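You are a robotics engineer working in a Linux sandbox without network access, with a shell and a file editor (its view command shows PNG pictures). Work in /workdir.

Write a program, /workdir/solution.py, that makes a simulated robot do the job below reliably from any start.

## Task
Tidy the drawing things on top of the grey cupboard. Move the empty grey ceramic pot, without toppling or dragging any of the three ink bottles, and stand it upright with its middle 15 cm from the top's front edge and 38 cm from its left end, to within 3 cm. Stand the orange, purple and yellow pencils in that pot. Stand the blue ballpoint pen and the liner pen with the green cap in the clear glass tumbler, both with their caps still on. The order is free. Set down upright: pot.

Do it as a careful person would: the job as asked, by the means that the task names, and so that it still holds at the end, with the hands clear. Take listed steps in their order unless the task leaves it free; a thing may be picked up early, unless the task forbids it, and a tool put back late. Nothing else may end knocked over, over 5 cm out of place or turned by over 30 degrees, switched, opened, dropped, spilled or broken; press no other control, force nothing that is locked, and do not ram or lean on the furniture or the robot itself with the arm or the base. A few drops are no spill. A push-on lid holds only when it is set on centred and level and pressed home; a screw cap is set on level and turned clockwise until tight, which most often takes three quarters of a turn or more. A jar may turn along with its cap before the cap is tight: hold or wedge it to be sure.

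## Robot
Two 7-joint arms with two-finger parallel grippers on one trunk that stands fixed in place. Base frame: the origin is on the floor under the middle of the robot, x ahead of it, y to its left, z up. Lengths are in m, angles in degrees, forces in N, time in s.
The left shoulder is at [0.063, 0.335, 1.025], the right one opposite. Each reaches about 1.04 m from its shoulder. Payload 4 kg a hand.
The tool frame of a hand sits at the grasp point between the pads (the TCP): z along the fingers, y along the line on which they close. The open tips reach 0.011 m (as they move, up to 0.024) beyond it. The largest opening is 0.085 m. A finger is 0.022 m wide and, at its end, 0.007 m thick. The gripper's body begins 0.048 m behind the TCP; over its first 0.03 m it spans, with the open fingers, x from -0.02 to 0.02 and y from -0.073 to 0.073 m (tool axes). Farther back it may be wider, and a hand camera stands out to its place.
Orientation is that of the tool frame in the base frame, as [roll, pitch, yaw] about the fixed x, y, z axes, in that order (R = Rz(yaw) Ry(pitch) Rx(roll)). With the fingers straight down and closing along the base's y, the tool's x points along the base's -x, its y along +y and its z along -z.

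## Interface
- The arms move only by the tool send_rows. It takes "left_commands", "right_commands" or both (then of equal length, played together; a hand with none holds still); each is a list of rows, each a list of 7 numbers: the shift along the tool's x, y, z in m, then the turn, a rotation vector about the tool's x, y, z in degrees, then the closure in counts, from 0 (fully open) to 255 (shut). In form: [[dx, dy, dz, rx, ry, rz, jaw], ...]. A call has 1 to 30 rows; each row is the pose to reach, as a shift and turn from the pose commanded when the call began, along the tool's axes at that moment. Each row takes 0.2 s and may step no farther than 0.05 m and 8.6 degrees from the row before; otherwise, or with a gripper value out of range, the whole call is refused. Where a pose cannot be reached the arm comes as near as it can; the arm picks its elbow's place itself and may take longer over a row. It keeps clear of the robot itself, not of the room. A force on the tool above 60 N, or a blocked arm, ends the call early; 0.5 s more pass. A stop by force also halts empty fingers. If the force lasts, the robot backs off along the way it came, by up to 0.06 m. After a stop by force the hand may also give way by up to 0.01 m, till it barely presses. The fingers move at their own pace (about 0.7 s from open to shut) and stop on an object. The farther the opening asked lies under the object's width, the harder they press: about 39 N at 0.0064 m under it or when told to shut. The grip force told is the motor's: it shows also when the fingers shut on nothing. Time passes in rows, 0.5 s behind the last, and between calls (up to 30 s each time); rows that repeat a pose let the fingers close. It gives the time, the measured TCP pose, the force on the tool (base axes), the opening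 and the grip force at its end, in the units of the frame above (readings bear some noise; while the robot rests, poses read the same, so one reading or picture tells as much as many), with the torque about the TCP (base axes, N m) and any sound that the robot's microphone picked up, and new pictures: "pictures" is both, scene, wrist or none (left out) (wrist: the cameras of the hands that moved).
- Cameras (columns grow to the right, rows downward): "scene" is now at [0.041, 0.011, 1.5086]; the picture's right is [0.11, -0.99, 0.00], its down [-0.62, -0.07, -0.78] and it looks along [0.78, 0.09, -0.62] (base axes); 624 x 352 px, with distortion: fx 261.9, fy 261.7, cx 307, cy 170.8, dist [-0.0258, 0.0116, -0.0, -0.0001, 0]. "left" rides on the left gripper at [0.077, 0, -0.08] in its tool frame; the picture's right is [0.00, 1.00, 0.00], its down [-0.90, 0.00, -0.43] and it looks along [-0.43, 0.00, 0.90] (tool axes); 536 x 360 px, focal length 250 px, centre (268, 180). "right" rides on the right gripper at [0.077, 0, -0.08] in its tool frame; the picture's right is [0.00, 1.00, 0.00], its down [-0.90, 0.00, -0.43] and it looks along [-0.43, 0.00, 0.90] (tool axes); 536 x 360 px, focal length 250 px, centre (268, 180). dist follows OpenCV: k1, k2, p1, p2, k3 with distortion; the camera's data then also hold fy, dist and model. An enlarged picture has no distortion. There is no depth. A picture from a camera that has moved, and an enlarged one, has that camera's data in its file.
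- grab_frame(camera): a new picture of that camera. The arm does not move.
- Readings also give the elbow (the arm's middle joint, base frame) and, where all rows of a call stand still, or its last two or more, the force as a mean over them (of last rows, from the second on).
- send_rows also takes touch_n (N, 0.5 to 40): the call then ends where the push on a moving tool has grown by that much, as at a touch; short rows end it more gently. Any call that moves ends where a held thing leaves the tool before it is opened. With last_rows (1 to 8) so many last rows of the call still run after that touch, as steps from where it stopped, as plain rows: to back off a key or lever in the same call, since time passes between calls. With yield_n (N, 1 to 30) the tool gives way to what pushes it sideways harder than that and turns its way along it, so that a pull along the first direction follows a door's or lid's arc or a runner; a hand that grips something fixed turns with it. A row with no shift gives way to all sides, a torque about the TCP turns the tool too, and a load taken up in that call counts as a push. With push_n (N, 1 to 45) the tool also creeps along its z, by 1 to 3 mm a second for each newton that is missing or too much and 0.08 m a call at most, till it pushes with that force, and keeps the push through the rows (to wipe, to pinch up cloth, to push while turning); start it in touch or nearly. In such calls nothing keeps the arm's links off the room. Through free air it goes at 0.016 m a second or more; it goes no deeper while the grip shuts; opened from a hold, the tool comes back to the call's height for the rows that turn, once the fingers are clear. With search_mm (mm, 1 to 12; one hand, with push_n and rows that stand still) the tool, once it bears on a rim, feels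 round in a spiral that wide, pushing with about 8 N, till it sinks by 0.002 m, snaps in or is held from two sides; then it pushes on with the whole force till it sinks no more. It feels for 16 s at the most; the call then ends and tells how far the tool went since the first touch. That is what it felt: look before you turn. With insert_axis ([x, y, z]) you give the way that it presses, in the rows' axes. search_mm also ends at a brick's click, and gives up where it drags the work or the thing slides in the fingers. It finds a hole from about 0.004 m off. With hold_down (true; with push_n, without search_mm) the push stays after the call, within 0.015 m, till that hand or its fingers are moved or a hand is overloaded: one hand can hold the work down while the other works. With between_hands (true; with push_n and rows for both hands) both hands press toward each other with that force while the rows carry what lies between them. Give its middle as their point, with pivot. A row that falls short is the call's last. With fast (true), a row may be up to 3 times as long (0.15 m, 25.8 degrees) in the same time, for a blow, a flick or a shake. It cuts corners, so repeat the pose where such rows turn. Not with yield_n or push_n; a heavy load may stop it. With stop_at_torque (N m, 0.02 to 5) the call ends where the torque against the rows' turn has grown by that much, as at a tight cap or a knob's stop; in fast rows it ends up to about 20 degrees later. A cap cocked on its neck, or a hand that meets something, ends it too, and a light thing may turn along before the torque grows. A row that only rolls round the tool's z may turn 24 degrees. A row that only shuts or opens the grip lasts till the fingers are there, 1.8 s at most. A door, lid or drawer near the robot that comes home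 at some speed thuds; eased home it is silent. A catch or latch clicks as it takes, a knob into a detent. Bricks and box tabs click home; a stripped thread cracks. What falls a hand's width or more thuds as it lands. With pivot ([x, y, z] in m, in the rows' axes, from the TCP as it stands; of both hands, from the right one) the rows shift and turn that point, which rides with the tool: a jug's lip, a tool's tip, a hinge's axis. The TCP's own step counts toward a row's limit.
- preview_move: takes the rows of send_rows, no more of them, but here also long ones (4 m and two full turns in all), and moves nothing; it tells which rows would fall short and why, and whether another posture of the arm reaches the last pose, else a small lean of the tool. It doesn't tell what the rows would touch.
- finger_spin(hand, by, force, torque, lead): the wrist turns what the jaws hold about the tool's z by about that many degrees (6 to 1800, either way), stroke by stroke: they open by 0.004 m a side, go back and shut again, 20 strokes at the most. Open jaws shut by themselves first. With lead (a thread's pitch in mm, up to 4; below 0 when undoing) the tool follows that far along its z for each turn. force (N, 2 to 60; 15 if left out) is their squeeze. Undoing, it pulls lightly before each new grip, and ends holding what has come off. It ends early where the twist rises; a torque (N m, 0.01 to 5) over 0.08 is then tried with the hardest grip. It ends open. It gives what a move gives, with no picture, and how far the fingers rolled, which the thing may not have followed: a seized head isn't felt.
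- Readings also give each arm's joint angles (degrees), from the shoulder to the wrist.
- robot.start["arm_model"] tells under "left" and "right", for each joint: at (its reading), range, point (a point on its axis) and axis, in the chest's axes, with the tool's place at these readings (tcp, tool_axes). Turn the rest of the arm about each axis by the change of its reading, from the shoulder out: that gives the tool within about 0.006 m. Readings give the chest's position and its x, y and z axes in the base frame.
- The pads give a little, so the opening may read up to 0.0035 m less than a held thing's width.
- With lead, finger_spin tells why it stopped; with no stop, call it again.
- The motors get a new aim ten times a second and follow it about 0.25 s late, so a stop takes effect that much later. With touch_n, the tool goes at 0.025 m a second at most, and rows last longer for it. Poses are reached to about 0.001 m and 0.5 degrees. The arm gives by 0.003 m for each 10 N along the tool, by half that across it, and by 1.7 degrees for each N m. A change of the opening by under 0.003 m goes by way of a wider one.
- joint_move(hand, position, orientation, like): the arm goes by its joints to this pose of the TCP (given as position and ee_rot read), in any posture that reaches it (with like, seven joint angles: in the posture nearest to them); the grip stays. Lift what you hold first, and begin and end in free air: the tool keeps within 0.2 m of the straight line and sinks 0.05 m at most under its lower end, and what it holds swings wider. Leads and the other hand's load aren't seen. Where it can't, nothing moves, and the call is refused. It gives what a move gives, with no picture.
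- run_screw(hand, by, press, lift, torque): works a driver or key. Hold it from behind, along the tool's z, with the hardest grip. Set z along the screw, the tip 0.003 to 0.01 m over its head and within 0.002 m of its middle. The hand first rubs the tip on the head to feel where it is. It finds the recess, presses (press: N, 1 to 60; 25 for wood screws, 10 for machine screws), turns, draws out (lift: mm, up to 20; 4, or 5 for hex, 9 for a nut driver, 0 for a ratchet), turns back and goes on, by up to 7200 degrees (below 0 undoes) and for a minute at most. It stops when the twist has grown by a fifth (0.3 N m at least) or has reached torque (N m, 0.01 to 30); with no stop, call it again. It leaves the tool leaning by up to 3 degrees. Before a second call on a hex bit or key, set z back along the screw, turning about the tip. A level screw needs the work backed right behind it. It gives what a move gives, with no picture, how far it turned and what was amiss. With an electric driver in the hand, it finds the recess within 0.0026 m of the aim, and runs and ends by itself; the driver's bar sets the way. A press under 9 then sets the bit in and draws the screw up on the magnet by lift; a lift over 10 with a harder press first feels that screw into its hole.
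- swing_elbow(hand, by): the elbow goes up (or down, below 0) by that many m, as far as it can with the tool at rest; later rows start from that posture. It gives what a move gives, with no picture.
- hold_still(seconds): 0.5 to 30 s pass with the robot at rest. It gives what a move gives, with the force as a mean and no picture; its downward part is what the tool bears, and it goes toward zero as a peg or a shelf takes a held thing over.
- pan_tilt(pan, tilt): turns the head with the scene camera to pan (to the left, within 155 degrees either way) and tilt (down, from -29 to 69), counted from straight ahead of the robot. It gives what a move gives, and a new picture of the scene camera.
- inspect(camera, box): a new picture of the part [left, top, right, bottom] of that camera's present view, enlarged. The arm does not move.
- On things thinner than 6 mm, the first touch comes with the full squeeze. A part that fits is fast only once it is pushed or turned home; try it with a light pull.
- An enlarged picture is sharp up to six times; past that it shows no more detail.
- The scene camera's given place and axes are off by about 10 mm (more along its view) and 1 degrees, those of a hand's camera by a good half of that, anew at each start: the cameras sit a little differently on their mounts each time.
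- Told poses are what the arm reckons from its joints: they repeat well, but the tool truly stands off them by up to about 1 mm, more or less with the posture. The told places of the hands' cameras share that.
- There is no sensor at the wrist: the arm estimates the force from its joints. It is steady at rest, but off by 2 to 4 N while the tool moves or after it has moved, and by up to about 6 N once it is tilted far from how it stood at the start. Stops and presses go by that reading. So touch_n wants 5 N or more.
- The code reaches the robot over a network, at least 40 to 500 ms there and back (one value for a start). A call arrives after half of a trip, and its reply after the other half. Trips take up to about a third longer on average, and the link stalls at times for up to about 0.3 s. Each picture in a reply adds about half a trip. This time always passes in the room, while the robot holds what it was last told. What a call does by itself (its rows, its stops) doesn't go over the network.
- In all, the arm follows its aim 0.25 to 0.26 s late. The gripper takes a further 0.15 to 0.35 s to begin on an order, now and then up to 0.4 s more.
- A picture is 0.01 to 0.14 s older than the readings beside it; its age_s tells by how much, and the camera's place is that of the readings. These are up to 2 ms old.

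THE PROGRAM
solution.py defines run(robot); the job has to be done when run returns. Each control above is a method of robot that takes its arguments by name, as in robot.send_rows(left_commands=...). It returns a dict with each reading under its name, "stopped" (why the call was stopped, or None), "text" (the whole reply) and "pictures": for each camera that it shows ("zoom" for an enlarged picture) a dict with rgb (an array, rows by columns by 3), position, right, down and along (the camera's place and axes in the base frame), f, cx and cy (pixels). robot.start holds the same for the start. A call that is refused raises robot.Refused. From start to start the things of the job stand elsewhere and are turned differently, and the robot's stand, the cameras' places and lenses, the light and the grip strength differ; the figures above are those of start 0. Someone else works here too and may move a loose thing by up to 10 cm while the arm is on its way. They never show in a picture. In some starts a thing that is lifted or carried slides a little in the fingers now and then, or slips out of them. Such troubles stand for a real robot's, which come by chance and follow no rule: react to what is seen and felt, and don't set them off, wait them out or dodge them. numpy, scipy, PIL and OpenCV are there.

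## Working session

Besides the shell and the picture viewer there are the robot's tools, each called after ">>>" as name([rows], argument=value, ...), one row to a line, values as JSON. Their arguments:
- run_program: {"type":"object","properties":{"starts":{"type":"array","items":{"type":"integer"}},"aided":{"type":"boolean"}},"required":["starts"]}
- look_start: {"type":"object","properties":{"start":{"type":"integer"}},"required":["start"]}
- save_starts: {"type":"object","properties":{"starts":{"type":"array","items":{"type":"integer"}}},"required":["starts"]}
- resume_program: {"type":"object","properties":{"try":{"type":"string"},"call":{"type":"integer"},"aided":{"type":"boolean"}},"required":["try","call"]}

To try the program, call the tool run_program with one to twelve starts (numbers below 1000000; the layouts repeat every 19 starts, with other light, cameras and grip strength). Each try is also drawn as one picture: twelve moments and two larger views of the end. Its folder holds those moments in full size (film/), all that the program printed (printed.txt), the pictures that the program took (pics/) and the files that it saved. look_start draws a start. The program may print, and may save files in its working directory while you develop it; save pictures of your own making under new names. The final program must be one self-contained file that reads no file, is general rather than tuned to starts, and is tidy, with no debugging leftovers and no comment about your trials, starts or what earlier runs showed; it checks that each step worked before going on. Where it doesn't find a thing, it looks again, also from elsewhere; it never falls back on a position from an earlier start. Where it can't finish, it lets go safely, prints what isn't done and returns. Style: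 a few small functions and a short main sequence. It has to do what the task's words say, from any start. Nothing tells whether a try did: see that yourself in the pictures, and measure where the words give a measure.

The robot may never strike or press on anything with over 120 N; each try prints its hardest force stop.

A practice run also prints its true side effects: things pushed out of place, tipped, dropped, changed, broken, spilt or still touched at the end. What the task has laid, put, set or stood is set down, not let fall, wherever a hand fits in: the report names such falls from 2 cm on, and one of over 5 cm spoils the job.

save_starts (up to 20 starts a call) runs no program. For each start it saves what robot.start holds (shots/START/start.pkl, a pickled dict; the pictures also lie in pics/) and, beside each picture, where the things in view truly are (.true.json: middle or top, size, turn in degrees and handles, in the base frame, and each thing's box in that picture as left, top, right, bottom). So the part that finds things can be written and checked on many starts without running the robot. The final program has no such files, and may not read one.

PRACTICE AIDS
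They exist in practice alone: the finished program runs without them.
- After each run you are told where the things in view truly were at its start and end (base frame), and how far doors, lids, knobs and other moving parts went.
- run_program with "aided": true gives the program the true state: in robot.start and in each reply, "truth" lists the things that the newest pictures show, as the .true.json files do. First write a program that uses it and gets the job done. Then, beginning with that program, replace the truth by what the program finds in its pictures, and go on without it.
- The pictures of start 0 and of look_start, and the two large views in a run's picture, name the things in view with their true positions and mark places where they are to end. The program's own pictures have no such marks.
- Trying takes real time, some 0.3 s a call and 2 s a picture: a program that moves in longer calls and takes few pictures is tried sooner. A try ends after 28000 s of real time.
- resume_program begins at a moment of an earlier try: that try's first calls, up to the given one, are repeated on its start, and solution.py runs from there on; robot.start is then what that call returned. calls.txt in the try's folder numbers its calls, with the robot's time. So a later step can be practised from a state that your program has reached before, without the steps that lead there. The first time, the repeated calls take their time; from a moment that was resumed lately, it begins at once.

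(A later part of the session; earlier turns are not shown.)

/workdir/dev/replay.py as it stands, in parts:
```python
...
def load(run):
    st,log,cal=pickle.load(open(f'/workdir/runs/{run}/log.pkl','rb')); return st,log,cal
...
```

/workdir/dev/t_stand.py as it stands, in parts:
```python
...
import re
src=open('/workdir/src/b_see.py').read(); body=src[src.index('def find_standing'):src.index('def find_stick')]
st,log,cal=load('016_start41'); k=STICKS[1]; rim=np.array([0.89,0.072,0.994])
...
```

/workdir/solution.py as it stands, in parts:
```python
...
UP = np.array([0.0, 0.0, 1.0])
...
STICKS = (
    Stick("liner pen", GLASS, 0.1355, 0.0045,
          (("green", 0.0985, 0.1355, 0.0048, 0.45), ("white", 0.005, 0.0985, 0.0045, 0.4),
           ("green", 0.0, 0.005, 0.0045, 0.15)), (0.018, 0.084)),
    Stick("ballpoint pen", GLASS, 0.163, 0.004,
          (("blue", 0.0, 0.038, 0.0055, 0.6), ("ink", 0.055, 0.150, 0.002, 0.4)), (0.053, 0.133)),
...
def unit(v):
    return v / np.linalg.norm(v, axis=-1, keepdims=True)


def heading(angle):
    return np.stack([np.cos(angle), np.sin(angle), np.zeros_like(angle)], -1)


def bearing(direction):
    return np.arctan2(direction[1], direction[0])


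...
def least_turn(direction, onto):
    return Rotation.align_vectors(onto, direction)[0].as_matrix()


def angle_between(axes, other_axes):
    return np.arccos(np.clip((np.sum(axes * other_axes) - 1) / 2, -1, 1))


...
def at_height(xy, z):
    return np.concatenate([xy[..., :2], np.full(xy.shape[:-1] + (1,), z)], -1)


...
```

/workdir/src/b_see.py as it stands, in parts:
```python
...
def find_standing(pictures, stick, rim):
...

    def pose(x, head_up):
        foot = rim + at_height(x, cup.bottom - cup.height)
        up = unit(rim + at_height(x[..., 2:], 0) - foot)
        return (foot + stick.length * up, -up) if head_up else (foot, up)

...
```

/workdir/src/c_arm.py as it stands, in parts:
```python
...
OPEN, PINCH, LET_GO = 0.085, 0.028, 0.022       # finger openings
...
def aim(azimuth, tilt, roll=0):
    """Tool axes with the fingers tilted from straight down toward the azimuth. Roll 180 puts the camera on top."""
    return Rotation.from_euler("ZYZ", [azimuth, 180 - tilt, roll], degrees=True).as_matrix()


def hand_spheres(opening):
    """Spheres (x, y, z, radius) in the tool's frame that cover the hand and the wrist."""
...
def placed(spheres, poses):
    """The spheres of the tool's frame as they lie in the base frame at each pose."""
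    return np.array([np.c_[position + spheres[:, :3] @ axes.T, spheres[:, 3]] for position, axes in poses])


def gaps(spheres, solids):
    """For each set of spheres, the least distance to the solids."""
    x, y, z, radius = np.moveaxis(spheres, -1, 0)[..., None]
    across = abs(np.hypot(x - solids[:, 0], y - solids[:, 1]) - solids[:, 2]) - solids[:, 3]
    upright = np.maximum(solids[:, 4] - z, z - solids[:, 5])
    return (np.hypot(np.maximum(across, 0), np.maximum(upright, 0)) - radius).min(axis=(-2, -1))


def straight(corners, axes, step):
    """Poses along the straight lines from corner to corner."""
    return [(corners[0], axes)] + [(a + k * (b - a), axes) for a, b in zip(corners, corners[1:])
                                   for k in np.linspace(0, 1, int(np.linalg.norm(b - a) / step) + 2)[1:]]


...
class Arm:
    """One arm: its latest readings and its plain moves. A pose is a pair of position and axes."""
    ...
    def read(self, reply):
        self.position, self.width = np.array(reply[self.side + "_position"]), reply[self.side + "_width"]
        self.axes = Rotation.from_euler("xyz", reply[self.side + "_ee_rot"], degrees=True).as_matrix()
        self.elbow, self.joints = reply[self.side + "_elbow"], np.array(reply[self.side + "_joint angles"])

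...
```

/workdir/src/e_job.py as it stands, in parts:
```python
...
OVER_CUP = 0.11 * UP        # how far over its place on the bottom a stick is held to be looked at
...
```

View /workdir/dev/m.png

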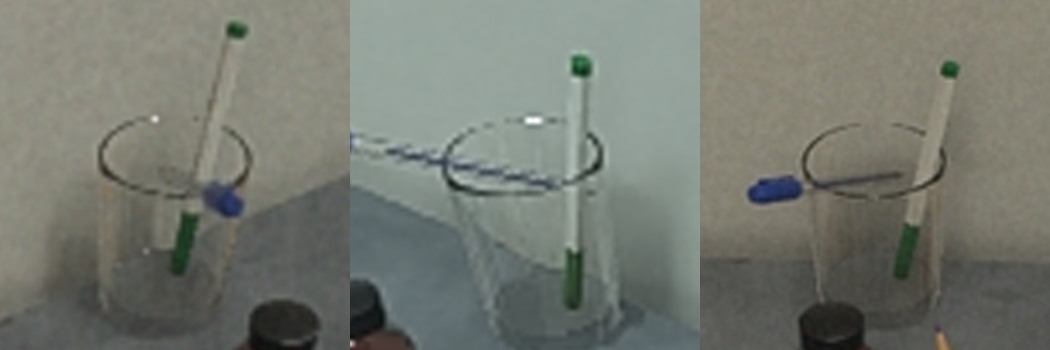

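```bash
cd /workdir && n=$(grep -n 'ballpoint pen standing' runs/016_start41/notes.txt | head -1 | cut -d: -f1); head -$n runs/016_start41/notes.txt | grep -vE 'lying|dict_values|PREVIEW' | tail -32 | cut -c1-175; grep -E 'ballpoint pen standing' runs/016_start41/notes.txt | sed -n '1,3p;$p' | cut -c1-140
```

```text
[151]    start_best/sweep/follow left 10 t 274.3 [0.6768, 0.2542, 1.1211] [3.1, -1.4, -1.8] 0.022 [-17.2, 22.7, -1.1, 104.2, -92.4, 52.3, 124.6] [0.213, 0.3829, 1.4129] 
[152]    start_best/sweep/follow left 10 t 276.9 [0.5, 0.4178, 1.2001] [1.3, -3.1, -2.8] 0.022 [-37.2, 3.8, 13.5, 107.3, -68.4, 77.5, 107.8] [0.08, 0.3521, 1.445] 
[153]    start_best/sweep/follow left 1 t 277.6 [0.5002, 0.4201, 1.1999] [0.9, -3.3, -3.3] 0.022 [-37.5, 4.3, 13.7, 107.0, -68.6, 78.2, 107.9] [0.083, 0.3549, 1.4439] 
[154]    joint_move 279.7 [-13.4, 4.6, 40.2, 107.7, -69.8, 80.8, 109.0] None
[157] liner pen standing 0.397 (array([0.9  , 0.029, 1.045]), array([-0.039,  0.234, -0.971]))
[159]    start_best/sweep/follow left 10 t 288.3 [0.5596, 0.3173, 1.1005] [0.0, -1.0, -1.6] 0.028 [14.0, 12.7, 34.4, 91.4, -35.9, 66.1, 19.1] [0.1549, 0.313, 1.4351] 
[160]    start_best/sweep/follow left 9 t 290.6 [0.6082, 0.2309, 1.0178] [0.1, -2.8, -0.7] 0.028 [25.5, 41.0, 39.8, 58.4, -28.0, 92.0, -41.9] [0.3151, 0.2159, 1.34] 
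[160] pinch left 0.053 True 5
[161] close 0.82 [-0.001 -0.002  0.   ] [-0.654 -0.756  0.   ]
[162]    pick_up/go/follow left 8 t 293.1 [0.6083, 0.2296, 0.9577] [-0.7, -1.0, -0.4] 0.028 [26.6, 42.6, 38.5, 67.1, -28.7, 82.0, -39.6] [0.32, 0.207, 1.3321] 
[163] close 0.828 [-0.001  0.     0.   ] [-0.653 -0.758  0.   ]
[164]    pick_up/go/follow left 4 t 294.6 [0.607, 0.2294, 0.9345] [-0.3, -2.0, 0.8] 0.028 [27.2, 44.1, 39.2, 69.1, -30.1, 79.8, -37.8] [0.3261, 0.2009, 1.3239] 
[165]    pick_up/feel_down/follow left 20 t 298.7 [0.6071, 0.2288, 0.925] [-2.0, -1.6, -0.1] 0.028 [27.2, 44.6, 38.8, 70.2, -30.3, 78.3, -37.5] [0.3279, 0.2001, 1.322] ["stopp
[166]    pick_up/set_fingers/follow left 1 t 300.0 [0.6072, 0.2298, 0.9252] [-1.6, -1.4, 0.1] 0.008 [27.1, 44.5, 38.8, 70.2, -30.3, 78.3, -37.4] [0.3279, 0.2001, 1.322] 
[167]    in_hand/go/follow left 6 t 301.8 [0.6125, 0.2357, 0.9643] [-0.7, -1.1, -0.2] 0.008 [25.6, 43.2, 39.0, 64.7, -29.1, 84.3, -38.8] [0.325, 0.21, 1.329] 
[169]    start_best/sweep/follow left 10 t 304.9 [0.7181, 0.1604, 1.0711] [0.6, -2.1, -2.4] 0.008 [13.0, 33.7, 20.5, 69.3, -48.4, 61.7, 17.9] [0.2901, 0.2829, 1.3739] 
[170]    start_best/sweep/follow left 10 t 307.5 [0.8257, 0.0827, 1.1347] [-0.1, -3.4, -0.9] 0.008 [-2.5, 41.5, -9.9, 73.7, -91.5, 37.9, 111.4] [0.3379, 0.3471, 1.34] 
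[171]    start_best/sweep/follow left 3 t 308.7 [0.8506, 0.0643, 1.1334] [0.8, -2.7, -2.6] 0.008 [0.4, 46.8, -7.4, 73.1, -111.3, 43.0, 140.7] [0.3658, 0.333, 1.3142] 
[173] refind glass tumbler [0.89  0.073 0.994] 0.448
[173] held 0.247 [ 0.002 -0.    -0.002] [0.003 0.    0.025]
[175]    start_best/sweep/follow left 1 t 310.8 [0.8512, 0.0653, 1.1336] [1.8, -3.5, -1.8] 0.008 [0.7, 46.2, -7.1, 72.9, -110.1, 41.7, 138.7] [0.3629, 0.3321, 1.3159] 
[176]    insert/feel_down/follow left 20 t 315.4 [0.8508, 0.0653, 1.0388] [2.1, -1.6, -2.3] 0.008 [0.8, 53.8, -6.9, 77.0, -119.8, 47.0, 153.3] [0.399, 0.3311, 1.274] 
[177]    insert/feel_down/follow left 1 t 316.1 [0.851, 0.0655, 1.036] [1.2, -1.8, -2.8] 0.008 [0.8, 54.0, -6.8, 77.0, -120.0, 47.2, 153.7] [0.4, 0.331, 1.272] 
[178]    insert/feel_down/follow left 19 t 320.1 [0.8506, 0.065, 1.0221] [1.8, -2.0, -0.7] 0.008 [0.9, 55.5, -6.6, 77.4, -121.7, 48.6, 156.2] [0.4061, 0.33, 1.2641] ["stopped 
[178] lowered [-0.001 -0.    -0.001]
[179]    insert/set_fingers/follow left 1 t 321.3 [0.8516, 0.0652, 1.0215] [1.3, -1.3, -1.5] 0.022 [0.9, 55.5, -6.6, 77.1, -121.1, 48.2, 155.3] [0.4061, 0.33, 1.2641] 
[180]    insert/go/follow left 6 t 323.1 [0.8166, 0.101, 1.0272] [1.0, -2.4, -2.1] 0.022 [-2.4, 51.1, -5.9, 86.0, -121.1, 52.6, 158.3] [0.387, 0.3492, 1.289] 
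[182]    start_best/sweep/follow left 10 t 326.1 [0.6442, 0.2751, 1.1213] [0.5, -2.3, -3.4] 0.022 [-20.0, 20.5, 1.3, 111.2, -96.5, 57.9, 133.7] [0.1971, 0.3848, 1.419] 
[183]    start_best/sweep/follow left 9 t 328.4 [0.5007, 0.4206, 1.1992] [-0.6, -2.9, 0.0] 0.022 [-36.9, 4.8, 14.5, 106.8, -68.8, 78.7, 108.3] [0.086, 0.3559, 1.4441] 
[184]    joint_move 330.5 [-11.8, 4.6, 41.9, 107.5, -69.7, 81.1, 109.1] None
[187] liner pen standing 0.411 (array([0.901, 0.029, 1.045]), array([-0.055,  0.236, -0.97 ]))
[187] ballpoint pen standing 0.013 (array([0.823, 0.089, 1.034]), array([ 0.512, -0.445, -0.735]))
[187] ballpoint pen standing 0.013 (array([0.823, 0.089, 1.034]), array([ 0.512, -0.445, -0.735]))
[215] ballpoint pen standing 0.194 (array([0.868, 0.096, 0.914]), array([-0.145, -0.046,  0.988]))
[236] ballpoint pen standing 0.01 (array([0.845, 0.128, 1.025]), array([ 0.599, -0.425, -0.679]))
[876] ballpoint pen standing 0.401 (array([0.839, 0.121, 1.006]), array([ 0.796, -0.22 , -0.564]))
```

```bash
cd /workdir && python dev/t_lean.py 016_start41 | cut -c1-100; python - <<'EOF'
def sub(path, old, new):
    s=open(path).read(); assert s.count(old)==1,(path,old,s.count(old)); open(path,'w').write(s.replace(old,new))
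b='src/b_see.py'; c='src/c_arm.py'; e='src/e_job.py'
sub(b,'''    def pose(x, head_up):
        foot = rim + at_height(x, cup.bottom - cup.height)
        up = unit(rim + at_height(x[..., 2:], 0) - foot)
''','''    def within(xy):
        return xy / np.maximum(np.linalg.norm(xy, axis=-1, keepdims=True) / cup.radius, 1)

    def pose(x, head_up):
        foot = rim + at_height(within(x[..., :2]), cup.bottom - cup.height)
        up = unit(rim + at_height(within(x[..., 2:]), 0) - foot)
''')
EOF
cat > dev/exp.py <<'EOF'

# EXP
def insertions(scene, arm, cup):
    foot, tip = sorted(arm.load[[0, -1], :3], key=lambda end: end[0])
    ball = np.linalg.norm(tip - foot) > 0.16
    sides, off, slope, wide = BALL if ball else LINER
    bottom = scene.rims[cup] - (cup.height - cup.bottom) * UP
    in_view = np.degrees(bearing(bottom)) - 52 * arm.outward
    options, hand, solids, others = [], hand_spheres(wide), scene.solids(), scene.solids(without=("top", cup))
    for azimuth, side in product(in_view + np.arange(-30, 61, 15) * arm.outward, sides):
        lean, level = heading(np.radians(azimuth + side)), aim(azimuth, 90, 180)
        axes = least_turn(level @ (tip - foot), UP + slope * lean) @ level
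        position = bottom + off * lean - axes @ foot
        poses = straight([position + OVER_CUP, position, position - 0.05 * axes[:, 2]], axes, 0.015)
        room, beside = gaps(placed(hand, poses), solids).min(), gaps(placed(arm.load, poses[:-4]), others).min()
        if room > 0.002:
            cost = abs(azimuth - in_view) / 30 + angle_between(axes, arm.axes)
            options.append((cost - 400 * min(room, 0.015) - 400 * min(beside, 0.004), (arm, poses)))
    arm.wide = wide
    return options
_sf = Arm.set_fingers
def set_fingers(self, opening):
    if opening == LET_GO:
        for o in np.linspace(0.012, self.wide, 7): _sf(self, o)
        self.robot.grab_frame(camera="left")
    else: _sf(self, opening)
Arm.set_fingers = set_fingers
def next_thing(scene, tries):
    return next((k for k in STICKS[:2] if not tries[k]), None)
EOF
cat src/*.py dev/footer.py dev/exp.py > solution.py; echo 'LINER, BALL = ((0,), 0.0115, 0.2, 0.022), ((-90, 90), 0.0115, 0.2, 0.04)' >> solution.py; python -m py_compile solution.py
```

```text
016_start41 
```

>>> run_program(starts=[23,26,33,39,41])

```text
start 23: the program ran to its end; ended at 250 s after 155 calls; force stops 0; side effects: none; picture: runs/017_start23/film.png
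truly, at the start (base frame, m): pen pot middle [0.83, 0.02, 0.945], turned 180.0 degrees; art cupboard top top [0.755, 0.0, 0.9], turned -90.0 degrees; coloured pencil middle [0.727, -0.11, 0.903], turned -90.0 degrees; coloured pencil middle [0.727, -0.17, 0.903], turned -90.0 degrees; coloured pencil middle [0.721, -0.23, 0.903], turned -90.0 degrees; liner pen middle [0.714, 0.13, 0.904], turned -90.0 degrees; brush glass middle [0.946, 0.016, 0.946], turned 179.0 degrees; ballpoint pen middle [0.65, 0.283, 0.904], turned -90.0 degrees; red ink bottle middle [0.83, 0.09, 0.93], turned 180.0 degrees; blue ink bottle middle [0.83, -0.05, 0.93], turned 180.0 degrees; brown ink bottle middle [0.83, -0.11, 0.93], turned 180.0 degrees
truly, at the end (base frame, m): pen pot middle [0.83, 0.02, 0.945], turned 180.0 degrees; art cupboard top top [0.755, 0.0, 0.9], turned -90.0 degrees; coloured pencil middle [0.727, -0.11, 0.903], turned -90.0 degrees; coloured pencil middle [0.727, -0.17, 0.903], turned -90.0 degrees; coloured pencil middle [0.721, -0.23, 0.903], turned -90.0 degrees; liner pen middle [0.969, -0.001, 0.982], turned 48.0 degrees; brush glass middle [0.946, 0.016, 0.946], turned 179.0 degrees; ballpoint pen middle [0.919, 0.004, 0.982], turned 113.0 degrees; red ink bottle middle [0.83, 0.09, 0.93], turned 180.0 degrees; blue ink bottle middle [0.83, -0.05, 0.93], turned 180.0 degrees; brown ink bottle middle [0.83, -0.11, 0.93], turned 180.0 degrees; ink bottle cap middle [0.65, -0.6, 0.937], turned -90.0 degrees; black ink bottle middle [0.65, -0.6, 0.91], turned -90.0 degrees; spray bottle trigger middle [0.83, -0.214, 1.125], turned to -0.0 degrees (shut 0.0, open 20.0); spray bottle middle [0.83, -0.25, 1.035], turned -90.0 degrees
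truly, parts that move: spray bottle trigger turns from 0 (shut) to 20 (open) degrees: -0 at the start, -0 to -0 on the way, -0 at the end
Not done: pot, orange pencil, purple pencil, yellow pencil.

start 26: the program ran to its end; ended at 190 s after 107 calls; force stops 0; side effects: none; picture: runs/017_start26/film.png
truly, at the start (base frame, m): pen pot middle [0.78, 0.02, 0.945], turned 180.0 degrees; art cupboard top top [0.705, 0.0, 0.9], turned -90.0 degrees; coloured pencil middle [0.677, -0.11, 0.903], turned -90.0 degrees; coloured pencil middle [0.677, -0.17, 0.903], turned -90.0 degrees; coloured pencil middle [0.671, -0.23, 0.903], turned -90.0 degrees; liner pen middle [0.664, 0.13, 0.904], turned -90.0 degrees; brush glass middle [0.89, 0.297, 0.946], turned 85.0 degrees; ballpoint pen middle [0.6, 0.283, 0.904], turned -90.0 degrees; red ink bottle middle [0.78, 0.09, 0.93], turned 180.0 degrees; blue ink bottle middle [0.78, -0.05, 0.93], turned 180.0 degrees; brown ink bottle middle [0.78, -0.11, 0.93], turned 180.0 degrees; pen cap middle [0.601, 0.354, 0.905], turned -90.0 degrees; spray bottle trigger middle [0.78, -0.214, 1.125], turned to -0.0 degrees (shut 0.0, open 20.0)
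truly, at the end (base frame, m): pen pot middle [0.78, 0.02, 0.945], turned 180.0 degrees; art cupboard top top [0.705, 0.0, 0.9], turned -90.0 degrees; coloured pencil middle [0.677, -0.11, 0.903], turned -90.0 degrees; coloured pencil middle [0.677, -0.17, 0.903], turned -90.0 degrees; coloured pencil middle [0.671, -0.23, 0.903], turned -90.0 degrees; liner pen middle [0.914, 0.279, 0.982], turned 57.0 degrees; brush glass middle [0.89, 0.297, 0.946], turned 85.0 degrees; ballpoint pen middle [0.884, 0.309, 0.969], turned 1.0 degrees; red ink bottle middle [0.78, 0.09, 0.93], turned 180.0 degrees; blue ink bottle middle [0.78, -0.05, 0.93], turned 180.0 degrees; brown ink bottle middle [0.78, -0.11, 0.93], turned 180.0 degrees; ink bottle cap middle [0.6, -0.6, 0.937], turned -90.0 degrees; spray bottle trigger middle [0.78, -0.214, 1.125], turned to -0.0 degrees (shut 0.0, open 20.0); black ink bottle middle [0.6, -0.6, 0.91], turned -90.0 degrees; spray bottle middle [0.78, -0.25, 1.035], turned -90.0 degrees; pen cap middle [0.871, 0.352, 1.025], turned 1.0 degrees
truly, parts that move: spray bottle trigger turns from 0 (shut) to 20 (open) degrees: -0 at the start, -0 to -0 on the way, -0 at the end
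Not done: pot, orange pencil, purple pencil, yellow pencil.

start 33: the program ran to its end; ended at 179 s after 106 calls; force stops 0; side effects: none; picture: runs/017_start33/film.png
truly, at the start (base frame, m): pen pot middle [0.83, 0.02, 0.945], turned 180.0 degrees; art cupboard top top [0.755, 0.0, 0.9], turned -90.0 degrees; coloured pencil middle [0.727, -0.11, 0.903], turned -90.0 degrees; coloured pencil middle [0.727, -0.17, 0.903], turned -90.0 degrees; coloured pencil middle [0.721, -0.23, 0.903], turned -90.0 degrees; liner pen middle [0.714, 0.13, 0.904], turned -90.0 degrees; brush glass middle [0.762, 0.244, 0.946], turned 140.0 degrees; ballpoint pen middle [0.65, 0.283, 0.904], turned -90.0 degrees; red ink bottle middle [0.83, 0.09, 0.93], turned 180.0 degrees; blue ink bottle middle [0.83, -0.05, 0.93], turned 180.0 degrees; brown ink bottle middle [0.83, -0.11, 0.93], turned 180.0 degrees
truly, at the end (base frame, m): pen pot middle [0.83, 0.02, 0.945], turned 180.0 degrees; art cupboard top top [0.755, 0.0, 0.9], turned -90.0 degrees; coloured pencil middle [0.727, -0.11, 0.903], turned -90.0 degrees; coloured pencil middle [0.727, -0.17, 0.903], turned -90.0 degrees; coloured pencil middle [0.721, -0.23, 0.903], turned -90.0 degrees; liner pen middle [0.784, 0.225, 0.982], turned 55.0 degrees; brush glass middle [0.762, 0.244, 0.946], turned 140.0 degrees; ballpoint pen middle [0.758, 0.256, 0.969], turned 30.0 degrees; red ink bottle middle [0.83, 0.09, 0.93], turned 180.0 degrees; blue ink bottle middle [0.83, -0.05, 0.93], turned 180.0 degrees; brown ink bottle middle [0.83, -0.11, 0.93], turned 180.0 degrees; pen cap middle [0.754, 0.301, 1.025], turned 30.0 degrees; ink bottle cap middle [0.65, -0.6, 0.937], turned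 -90.0 degrees; black ink bottle middle [0.65, -0.6, 0.91], turned -90.0 degrees; spray bottle trigger middle [0.83, -0.214, 1.125], turned to -0.0 degrees (shut 0.0, open 20.0); spray bottle middle [0.83, -0.25, 1.035], turned -90.0 degrees
truly, parts that move: spray bottle trigger turns from 0 (shut) to 20 (open) degrees: -0 at the start, -0 to -0 on the way, -0 at the end
Not done: pot, orange pencil, purple pencil, yellow pencil.

start 39: the program ran to its end; ended at 190 s after 106 calls; force stops 0; side effects: none; picture: runs/017_start39/film.png
truly, at the start (base frame, m): pen pot middle [0.83, 0.07, 0.945], turned 180.0 degrees; art cupboard top top [0.755, 0.05, 0.9], turned -90.0 degrees; coloured pencil middle [0.727, -0.06, 0.903], turned -90.0 degrees; coloured pencil middle [0.727, -0.12, 0.903], turned -90.0 degrees; coloured pencil middle [0.721, -0.18, 0.903], turned -90.0 degrees; liner pen middle [0.714, 0.18, 0.904], turned -90.0 degrees; brush glass middle [0.772, 0.3, 0.946], turned -153.0 degrees; ballpoint pen middle [0.65, 0.333, 0.904], turned -90.0 degrees; red ink bottle middle [0.83, 0.14, 0.93], turned 180.0 degrees; blue ink bottle middle [0.83, 0.0, 0.93], turned 180.0 degrees; brown ink bottle middle [0.83, -0.06, 0.93], turned 180.0 degrees
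truly, at the end (base frame, m): pen pot middle [0.83, 0.07, 0.945], turned 180.0 degrees; art cupboard top top [0.755, 0.05, 0.9], turned -90.0 degrees; coloured pencil middle [0.727, -0.06, 0.903], turned -90.0 degrees; coloured pencil middle [0.727, -0.12, 0.903], turned -90.0 degrees; coloured pencil middle [0.721, -0.18, 0.903], turned -90.0 degrees; liner pen middle [0.796, 0.283, 0.982], turned 58.0 degrees; brush glass middle [0.772, 0.3, 0.946], turned -153.0 degrees; ballpoint pen middle [0.767, 0.313, 0.969], turned 138.0 degrees; red ink bottle middle [0.83, 0.14, 0.93], turned 180.0 degrees; blue ink bottle middle [0.83, 0.0, 0.93], turned 180.0 degrees; brown ink bottle middle [0.83, -0.06, 0.93], turned 180.0 degrees; pen cap middle [0.762, 0.357, 1.026], turned 138.0 degrees; ink bottle cap middle [0.65, -0.55, 0.937], turned -90.0 degrees; black ink bottle middle [0.65, -0.55, 0.91], turned -90.0 degrees; spray bottle trigger middle [0.83, -0.164, 1.125], turned to -0.0 degrees (shut 0.0, open 20.0); spray bottle middle [0.83, -0.2, 1.035], turned -90.0 degrees
truly, parts that move: spray bottle trigger turns from 0 (shut) to 20 (open) degrees: -0 at the start, -0 to -0 on the way, -0 at the end
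Not done: pot, orange pencil, purple pencil, yellow pencil.

start 41: the program ran to its end; ended at 184 s after 108 calls; force stops 0; side effects: none; picture: runs/017_start41/film.png
truly, at the start (base frame, m): pen pot middle [0.78, 0.02, 0.945], turned -180.0 degrees; art cupboard top top [0.705, 0.0, 0.9], turned -90.0 degrees; coloured pencil middle [0.677, -0.11, 0.903], turned -90.0 degrees; coloured pencil middle [0.677, -0.17, 0.903], turned -90.0 degrees; coloured pencil middle [0.672, -0.23, 0.903], turned -90.0 degrees; liner pen middle [0.664, 0.13, 0.904], turned -90.0 degrees; brush glass middle [0.891, 0.073, 0.946], turned -54.0 degrees; ballpoint pen middle [0.6, 0.283, 0.904], turned -90.0 degrees; red ink bottle middle [0.78, 0.09, 0.93], turned 180.0 degrees; blue ink bottle middle [0.78, -0.05, 0.93], turned 180.0 degrees; brown ink bottle middle [0.78, -0.11, 0.93], turned 180.0 degrees; pen cap middle [0.601, 0.355, 0.905], turned -90.0 degrees; spray bottle trigger middle [0.78, -0.213, 1.125], turned to -0.0 degrees (shut 0.0, open 20.0)
truly, at the end (base frame, m): pen pot middle [0.78, 0.02, 0.945], turned -180.0 degrees; art cupboard top top [0.705, 0.0, 0.9], turned -90.0 degrees; coloured pencil middle [0.677, -0.11, 0.903], turned -90.0 degrees; coloured pencil middle [0.677, -0.17, 0.903], turned -90.0 degrees; coloured pencil middle [0.672, -0.23, 0.903], turned -90.0 degrees; liner pen middle [0.909, 0.05, 0.982], turned 46.0 degrees; brush glass middle [0.891, 0.073, 0.946], turned -54.0 degrees; red ink bottle middle [0.78, 0.09, 0.93], turned 180.0 degrees; blue ink bottle middle [0.78, -0.05, 0.93], turned 180.0 degrees; brown ink bottle middle [0.78, -0.11, 0.93], turned 180.0 degrees; ink bottle cap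 middle [0.6, -0.6, 0.937], turned -90.0 degrees; spray bottle trigger middle [0.78, -0.213, 1.125], turned to -0.0 degrees (shut 0.0, open 20.0); black ink bottle middle [0.6, -0.6, 0.91], turned -90.0 degrees; spray bottle middle [0.78, -0.25, 1.035], turned -90.0 degrees
truly, parts that move: spray bottle trigger turns from 0 (shut) to 20 (open) degrees: -0 at the start, -0 to -0 on the way, -0 at the end
Not done: pot, orange pencil, purple pencil, yellow pencil.
```

```bash
cd /workdir && ls && ls runs | tail -20 && wc -l src/*.py && cat build.sh
```

```text
__pycache__
build.sh
dev
pics
runs
shots
solution.py
src
start0
014_start28
014_start29
014_start33
014_start34
014_start41
015_start23
015_start26
015_start29
015_start34
015_start39
015_start41
016_start23
016_start27
016_start33
016_start41
017_start23
017_start26
017_start33
017_start39
017_start41
  132 src/a_head.py
  258 src/b_see.py
  137 src/c_arm.py
  157 src/d_scene.py
  259 src/e_job.py
  943 total
#!/bin/sh
# build.sh dev|final|chaos "SEED, MOVES, DROPS"
cd /workdir
case "$1" in
final) cat src/*.py | grep -v '^ *note(' | grep -v ': note(' > solution.py;;
chaos) cat src/*.py dev/footer.py dev/chaos.py > solution.py; echo "SEED, MOVES, DROPS = $2" >> solution.py;;
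*) cat src/*.py dev/footer.py > solution.py;;
esac
python -m py_compile solution.py && wc -l solution.py
```

```bash
cd /workdir && cat src/a_head.py src/b_see.py
```

```text
"""Tidies the drawing things on the grey cupboard.

The hand cameras and the head camera are calibrated against each other on the things themselves.
The pot is carried low to its place. Each pen and pencil is picked up near one end, turned upright,
lowered to the bottom of its holder and leant on the rim. Every step is checked by sight or touch.
"""
from contextlib import contextmanager, suppress
from dataclasses import dataclass
from functools import partial
from itertools import product

import cv2
import numpy as np
from scipy.optimize import least_squares
from scipy.spatial.transform import Rotation

UP = np.array([0.0, 0.0, 1.0])
POT_FROM_FRONT, POT_FROM_LEFT = 0.15, 0.38


class Setback(Exception):
    """A step did not work out; the hands are empty and it may be tried again."""


# ---------------------------------------------------------------- the things and their shapes

@dataclass(frozen=True)
class Cup:
    name: str
    radius: float       # of the middle of the rim
    height: float
    wall: float
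    bottom: float       # height of the inside bottom
    rim: str            # the shade in which the rim stands out


@dataclass(frozen=True)
class Stick:
    """A pen or pencil. Distances run from its head, the end that should finish on top."""
    name: str
    cup: Cup
    length: float
    radius: float
    bands: tuple        # (shade, from, to, radius, weight); the first is the most telling
    barrel: tuple       # from and to where it may be pinched, clear of its cap and point


@dataclass(frozen=True)
class Bottle:
    name: str
    count: int
    shape: tuple        # (radius, height) of the upright cylinders that cover it
    label: tuple        # (shade, radius, lower edge, upper edge)


POT = Cup("pot", 0.0325, 0.089, 0.005, 0.004, "glaze")
GLASS = Cup("glass tumbler", 0.0385, 0.090, 0.003, 0.010, "dark")


def pencil(colour, length):
    bands = ((colour, 0.020, length, 0.0038, 0.88), ("wood", 0.007, 0.018, 0.003, 0.12))
    return Stick(colour + " pencil", POT, length, 0.0036, bands, (0.030, length - 0.018))


STICKS = (
    Stick("liner pen", GLASS, 0.1355, 0.0045,
          (("green", 0.0985, 0.1355, 0.0048, 0.45), ("white", 0.005, 0.0985, 0.0045, 0.4),
           ("green", 0.0, 0.005, 0.0045, 0.15)), (0.018, 0.084)),
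    Stick("ballpoint pen", GLASS, 0.163, 0.004,
          (("blue", 0.0, 0.038, 0.0055, 0.6), ("ink", 0.055, 0.150, 0.002, 0.4)), (0.053, 0.133)),
    pencil("orange", 0.154), pencil("purple", 0.154), pencil("yellow", 0.143))
INK_BOTTLES = Bottle("ink bottles", 3, ((0.025, 0.045), (0.015, 0.060)), ("white", 0.025, 0.008, 0.030))
SPRAY_BOTTLE = Bottle("spray bottle", 1, ((0.062, 0.275),), ("warm", 0.033, 0.018, 0.102))


# ---------------------------------------------------------------- geometry

def unit(v):
    return v / np.linalg.norm(v, axis=-1, keepdims=True)


def heading(angle):
    return np.stack([np.cos(angle), np.sin(angle), np.zeros_like(angle)], -1)


def bearing(direction):
    return np.arctan2(direction[1], direction[0])


def turn(vector):
    return cv2.Rodrigues(np.asarray(vector, float))[0]


def turn_vector(matrix):
    return Rotation.from_matrix(matrix).as_rotvec()


def least_turn(direction, onto):
    return Rotation.align_vectors(onto, direction)[0].as_matrix()


def angle_between(axes, other_axes):
    return np.arccos(np.clip((np.sum(axes * other_axes) - 1) / 2, -1, 1))


def grid(*axes):
    return np.stack(np.meshgrid(*axes, indexing="ij"), -1).reshape(-1, len(axes))


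def at_height(xy, z):
    return np.concatenate([xy[..., :2], np.full(xy.shape[:-1] + (1,), z)], -1)


def ramp(x, low, high):
    return np.clip((x - low) / (high - low), 0, 1)


def climb(score, seeds, steps, starts=4):
    """Pattern search from the best distinct seeds. Gives the peaks as (parameters, score), best first."""
    values = np.concatenate([score(part) for part in np.array_split(seeds, len(seeds) // 4000 + 1)])
    moves = grid(*[(0, -step, step) for step in steps])
    peaks = []
    while len(peaks) < starts and values.max() > -np.inf:
        x, size = seeds[np.argmax(values)], 1.0
        values[(abs(seeds - x) < 5 * np.array(steps)).all(axis=1)] = -np.inf
        while size > 0.1:
            near = score(x + size * moves)
            best = np.argmax(near) if near.max() > near[0] + 1e-5 else 0
            x, size = x + size * moves[best], size if best else size / 2
        peaks.append((x, float(near[0])))
    return sorted(peaks, key=lambda peak: -peak[1])


# ---------------------------------------------------------------- pictures

HUES = {"orange": (22, 12), "wood": (30, 22), "yellow": (51, 13), "green": (140, 35), "blue": (229, 16),
        "purple": (270, 20)}


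class Picture:
    """A white-balanced picture. mounts holds each camera's shift and turn from its told pose."""

    def __init__(self, data, camera, mounts):
        self.data, self.camera, self.mounts, self.shades = data, camera, mounts, {}
        rgb = cv2.GaussianBlur(data["rgb"].astype(np.float32), (0, 0), 0.7)
        greyish = (np.ptp(rgb, axis=2) < 0.3 * rgb.max(axis=2)) & (rgb.min(axis=2) > 50)
        self.rgb = rgb / np.median(rgb[greyish] if greyish.any() else rgb.reshape(-1, 3) + 1, axis=0)

    def pose(self):
        axes = np.array([self.data[key] for key in ("right", "down", "along")], float).T
        mount = self.mounts[self.camera]
        return self.data["position"] + axes @ mount[:3], axes @ turn(mount[3:])

    def project(self, points):
        eye, axes = self.pose()
        local = (points - eye) @ axes
        return self.data["f"] * local[..., :2] / np.maximum(local[..., 2:], 1e-3) + (self.data["cx"], self.data["cy"])

    def sample(self, image, points):
        """The image's values where the points appear; not a number outside the picture."""
        pixels = (self.project(points) - 0.5).astype(np.float32).reshape(-1, 2)
        rows = np.resize(pixels, (len(pixels) // 1000 + 1, 1000, 2))
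        values = cv2.remap(image, rows, None, cv2.INTER_LINEAR, borderValue=np.nan)
        return values.ravel()[:len(pixels)].reshape(points.shape[:-1])

    def shade(self, name):
        """How strongly each pixel has that shade."""
        if name not in self.shades:
            red, green, blue = cv2.split(self.rgb)
            hue, saturation, value = cv2.split(cv2.cvtColor(self.rgb, cv2.COLOR_RGB2HSV))
            if name in HUES:
                middle, width = HUES[name]
                full = 0.35 if name == "wood" else 0.6
                self.shades[name] = (ramp(abs(hue - middle), 1.4 * width, 0.6 * width)
                                     * ramp(saturation, 0.15, full) * ramp(value, 0.2, 0.45))
            else:
                self.shades[name] = {
                    "white": lambda: 1.5 * np.minimum(np.minimum(red, green), blue),
                    "ink": lambda: 4 * np.clip((blue - green) / (green + 0.2), -0.2, 0.3),
                    "glaze": lambda: 3 * (blue - 0.6 * red),
                    "dark": lambda: -2 * np.log(green + 0.1),
                    "top": lambda: 8 * cv2.GaussianBlur((blue - red) / (green + 0.1), (0, 0), 1.5).clip(-0.15, 0.15),
                    "warm": lambda: 3 * (red - blue) / (red + 0.2),
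                }[name]()
        return self.shades[name]

    def stands_out(self, shade, points, *references):
        """How far the points outdo all their reference points in that shade, from 0 to 1."""
        image = self.shade(shade)
        lead = self.sample(image, points) - np.max([self.sample(image, r) for r in references], axis=0)
        return np.tanh(1.5 * np.maximum(np.nan_to_num(lead), 0))


# ---------------------------------------------------------------- finding things in pictures

def agreed(matches):
    """High only where two of the pictures match; the thing may be hidden in the others."""
    return np.sqrt(np.sort(matches, axis=0)[-2:]).mean(axis=0) ** 2


def stick_match(picture, stick, heads, axes):
    """How well the stick fits the picture, for each position of its head and direction of its axis."""
    heads, axes, total = heads[:, None], axes[:, None], 0
    for shade, first, last, radius, weight in stick.bands:
        inset = min(0.003, (last - first) / 3)
        along = heads + np.linspace(first + inset, last - inset, 6 if len(heads) > 100 else 24)[:, None] * axes
        aside = (radius + 0.0025) * unit(np.cross(axes, along - picture.pose()[0]))
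        shaft = picture.stands_out(shade, along, along + aside, along - aside).mean(axis=1)
        ends = along[:, [0, -1]]
        blunt = picture.stands_out(shade, ends, ends + np.array([[-0.006], [0.006]]) * axes).mean(axis=1)
        total = total + weight * shaft * (0.7 + 0.3 * blunt)
    return total


def fit_stick(pictures, stick, pose, seeds, steps, doubt=0.0):
    """The best (head, axis) of those that pose(parameters) gives, and its match. doubt favours small parameters."""
    def match(x):
        return agreed([stick_match(p, stick, *pose(x)) for p in pictures]) - np.sum(doubt * abs(x), axis=1)

    x, score = climb(match, seeds, steps)[0]
    return pose(x), score


def thin_spots(pictures, shade, places):
    """Those of the places at which some picture shows a narrow patch of that shade."""
    ring = 0.012 * heading(np.arange(8) * np.pi / 4)
    spots = []
    for picture in pictures:
        image = picture.shade(shade)
        hits = places[picture.sample(image, places) > 0.3]
        spots.append(hits[(picture.sample(image, hits[:, None] + ring) > 0.3).sum(axis=1) <= 3])
    return np.random.default_rng(0).permutation(np.concatenate(spots))[:200]


def find_lying(pictures, stick, top, places):
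    """The stick lying on the top with its most telling band at one of the places."""
    shade, first, last = stick.bands[0][:3]

    def pose(x):
        return at_height(x, top + stick.radius) - (first + last) / 2 * heading(x[..., 2]), heading(x[..., 2])

    spots = thin_spots(pictures, shade, at_height(places, top + stick.radius))
    if not len(spots):
        return None, 0.0
    seeds = np.array([(*spot[:2], angle) for spot in spots for angle in np.radians(np.arange(0, 360, 5))])
    (head, axis), _ = fit_stick(pictures, stick, pose, seeds, (0.003, 0.003, 0.03))
    either_way = np.array([(*(head + (first + last) / 2 * axis)[:2], bearing(axis) + flip) for flip in (0, np.pi)])
    return fit_stick(pictures, stick, pose, either_way, (0.003, 0.003, 0.03))


def find_standing(pictures, stick, rim):
    """The stick standing in its cup, either way up: by where it meets the bottom and passes the rim."""
    cup = stick.cup

    def within(xy):
        return xy / np.maximum(np.linalg.norm(xy, axis=-1, keepdims=True) / cup.radius, 1)

    def pose(x, head_up):
        foot = rim + at_height(within(x[..., :2]), cup.bottom - cup.height)
        up = unit(rim + at_height(within(x[..., 2:]), 0) - foot)
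        return (foot + stick.length * up, -up) if head_up else (foot, up)

    def inside(step):
        points = grid(*[np.arange(-0.035, 0.036, step)] * 2)
        return points[np.linalg.norm(points, axis=1) < cup.radius]

    seeds = np.array([(*foot, *passing) for foot, passing in product(inside(0.014), inside(0.005))])
    steps = (0.004, 0.004, 0.002, 0.002)
    fits = [fit_stick(pictures, stick, partial(pose, head_up=head_up), seeds, steps) for head_up in (True, False)]
    return max(fits, key=lambda fit: fit[1])


def find_stick(pictures, stick, top, places, rim):
    """The (head, axis) of the stick, lying on the top or standing in its cup; None if it is not seen."""
    lying, lying_match = find_lying(pictures, stick, top, places)
    note(stick.name, "lying", lying_match, lying)
    if lying_match < 0.5 and rim is not None:
        standing, match = find_standing(pictures, stick, rim)
        note(stick.name, "standing", match, standing)
        if match > max(0.25, 0.6 * lying_match):
            return standing
    return lying if lying_match > 0.4 else None


def find_turned(pictures, stick, head, axis, pivot, normal):
    """The stick after a small shift and a turn about the pivot, in the plane with that normal."""
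    across = np.cross(normal, axis)

    def pose(x):
        turned = np.cos(x[..., 2:]) * axis + np.sin(x[..., 2:]) * across
        return head + pivot * axis + x[..., :1] * across + (x[..., 1:2] - pivot) * turned, turned

    seeds = grid(np.linspace(-0.012, 0.012, 7), np.linspace(-0.03, 0.03, 7), np.radians(np.arange(-60, 61, 2)))
    return fit_stick(pictures, stick, pose, seeds, (0.002, 0.004, 0.02), doubt=np.array([2, 1, 0.12]))


def find_cup(pictures, cup, rim_height, places):
    """Gives the middle of the cup's rim, at that height over one of the places, and its match."""
    def match(x):
        spokes = heading(np.linspace(0, 2 * np.pi, 16 if len(x) > 100 else 64, endpoint=False))
        rim = at_height(x, rim_height)[:, None] + cup.radius * spokes
        aside = (cup.wall / 2 + 0.003) * spokes
        return agreed([np.sqrt(p.stands_out(cup.rim, rim, rim + aside, rim - aside)).mean(axis=1) for p in pictures])

    x, score = climb(match, places[:, :2], (0.002, 0.002), starts=6)[0]
    return at_height(x, rim_height), score


def find_bottles(pictures, bottle, top, places):
    """The places of the bottles of that kind, told by the label round their side."""
    shade, radius, low, high = bottle.label

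    def match(x, picture):
        foot = at_height(x, top)[:, None]
        near = unit(at_height(picture.pose()[0] - foot, 0))
        arc = np.linspace(-1.1, 1.1, 7)[:, None]
        side = foot + radius * (np.cos(arc) * near + np.sin(arc) * np.cross(UP, near))
        return np.mean([picture.stands_out(shade, side + (low + inset) * UP, side + (low - inset) * UP)
                        * picture.stands_out(shade, side + (high - inset) * UP, side + (high + inset) * UP)
                        for inset in (0.002, 0.005)], axis=(0, 2))

    found = []
    for x, score in climb(lambda x: agreed([match(x, p) for p in pictures]), places, (0.004, 0.004), starts=8):
        if score > 0.25 and all(np.linalg.norm(x - other) > 0.045 for other in found):
            found.append(x)
    return found[:bottle.count]


def find_edges(pictures, inside):
    """The front, right, back and left edge of the top, as outward normals and distances from the origin."""
    yaws, distances = np.radians(np.arange(-15, 16)), np.arange(0.08, 0.6, 0.003)

    def match(normal):
        line = inside + np.linspace(-0.18, 0.18, 13)[:, None] * np.cross(UP, normal)
        lines, total = line + distances[:, None, None] * normal, 0
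        for picture, step in product(pictures, (0.003 * normal, 0.008 * normal)):
            looks_over_it = (lines - picture.pose()[0]) @ normal > 0
            total = total + np.where(looks_over_it, picture.stands_out("top", lines - step, lines + step),
                                     picture.stands_out("white", lines - step, lines + step))
        return total.mean(axis=1)

    normals = heading(yaws[:, None] + np.radians([180, -90, 0, 90]))
    matches = np.array([[match(normal) for normal in four] for four in normals])
    best = np.argmax(matches.max(axis=2).sum(axis=1))
    if matches[best].max(axis=1).min() < 2:
        raise Setback("an edge of the cupboard's top is not to be seen")
    colour_fringe = 0.005
    return normals[best], distances[matches[best].argmax(axis=1)] + colour_fringe + normals[best] @ inside


# ---------------------------------------------------------------- calibration

def sightings(pictures, top, places):
    """Marks on the things as (picture, mark, height above the top, place as seen in that picture)."""
    seen = []
    for picture in pictures:
        for stick in STICKS:
            pose, score = find_lying([picture], stick, top, places)
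            if score > 0.5:
                seen += [(picture, (stick, end), stick.radius, pose[0] + end * pose[1]) for end in (0, stick.length)]
        for cup in (POT, GLASS):
            rim, score = find_cup([picture], cup, top + cup.height, places)
            if score > 0.42:
                seen.append((picture, cup, cup.height, rim))
    return seen


def adjust_cameras(seen, mounts, top):
    """Bundle adjustment: corrects the mounts in place. Gives the top's height and the marks' places."""
    marks = list(dict.fromkeys(mark for _, mark, _, _ in seen))
    if len(marks) < 5:
        raise Setback("too few of the drawing things are to be seen")
    places = [np.median([place[:2] for _, other, _, place in seen if other == mark], axis=0) for mark in marks]
    pixels = [picture.project(place) for picture, _, _, place in seen]
    spread = np.concatenate([np.repeat((0.01, 0.017) if camera == "scene" else (0.006, 0.01), 3) for camera in mounts])

    def misfit(x):
        mounts.update(zip(list(mounts), x[1:19].reshape(3, 6)))
        errors = [x[1:19] / spread]
        for (picture, mark, height, _), pixel in zip(seen, pixels):
            point = at_height(x[19:].reshape(-1, 2)[marks.index(mark)], x[0] + height)
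            metres_per_pixel = np.linalg.norm(point - picture.pose()[0]) / picture.data["f"]
            errors.append((picture.project(point) - pixel) / (0.4 + 0.0005 / metres_per_pixel))
        return np.concatenate(errors)

    x = np.concatenate([[top], *mounts.values(), *places])
    for loss in ("soft_l1", "cauchy"):
        x = least_squares(misfit, x, loss=loss, f_scale=2.0, x_scale=0.01, max_nfev=40).x
    misfit(x)
    return x[0], x[19:].reshape(-1, 2)
```

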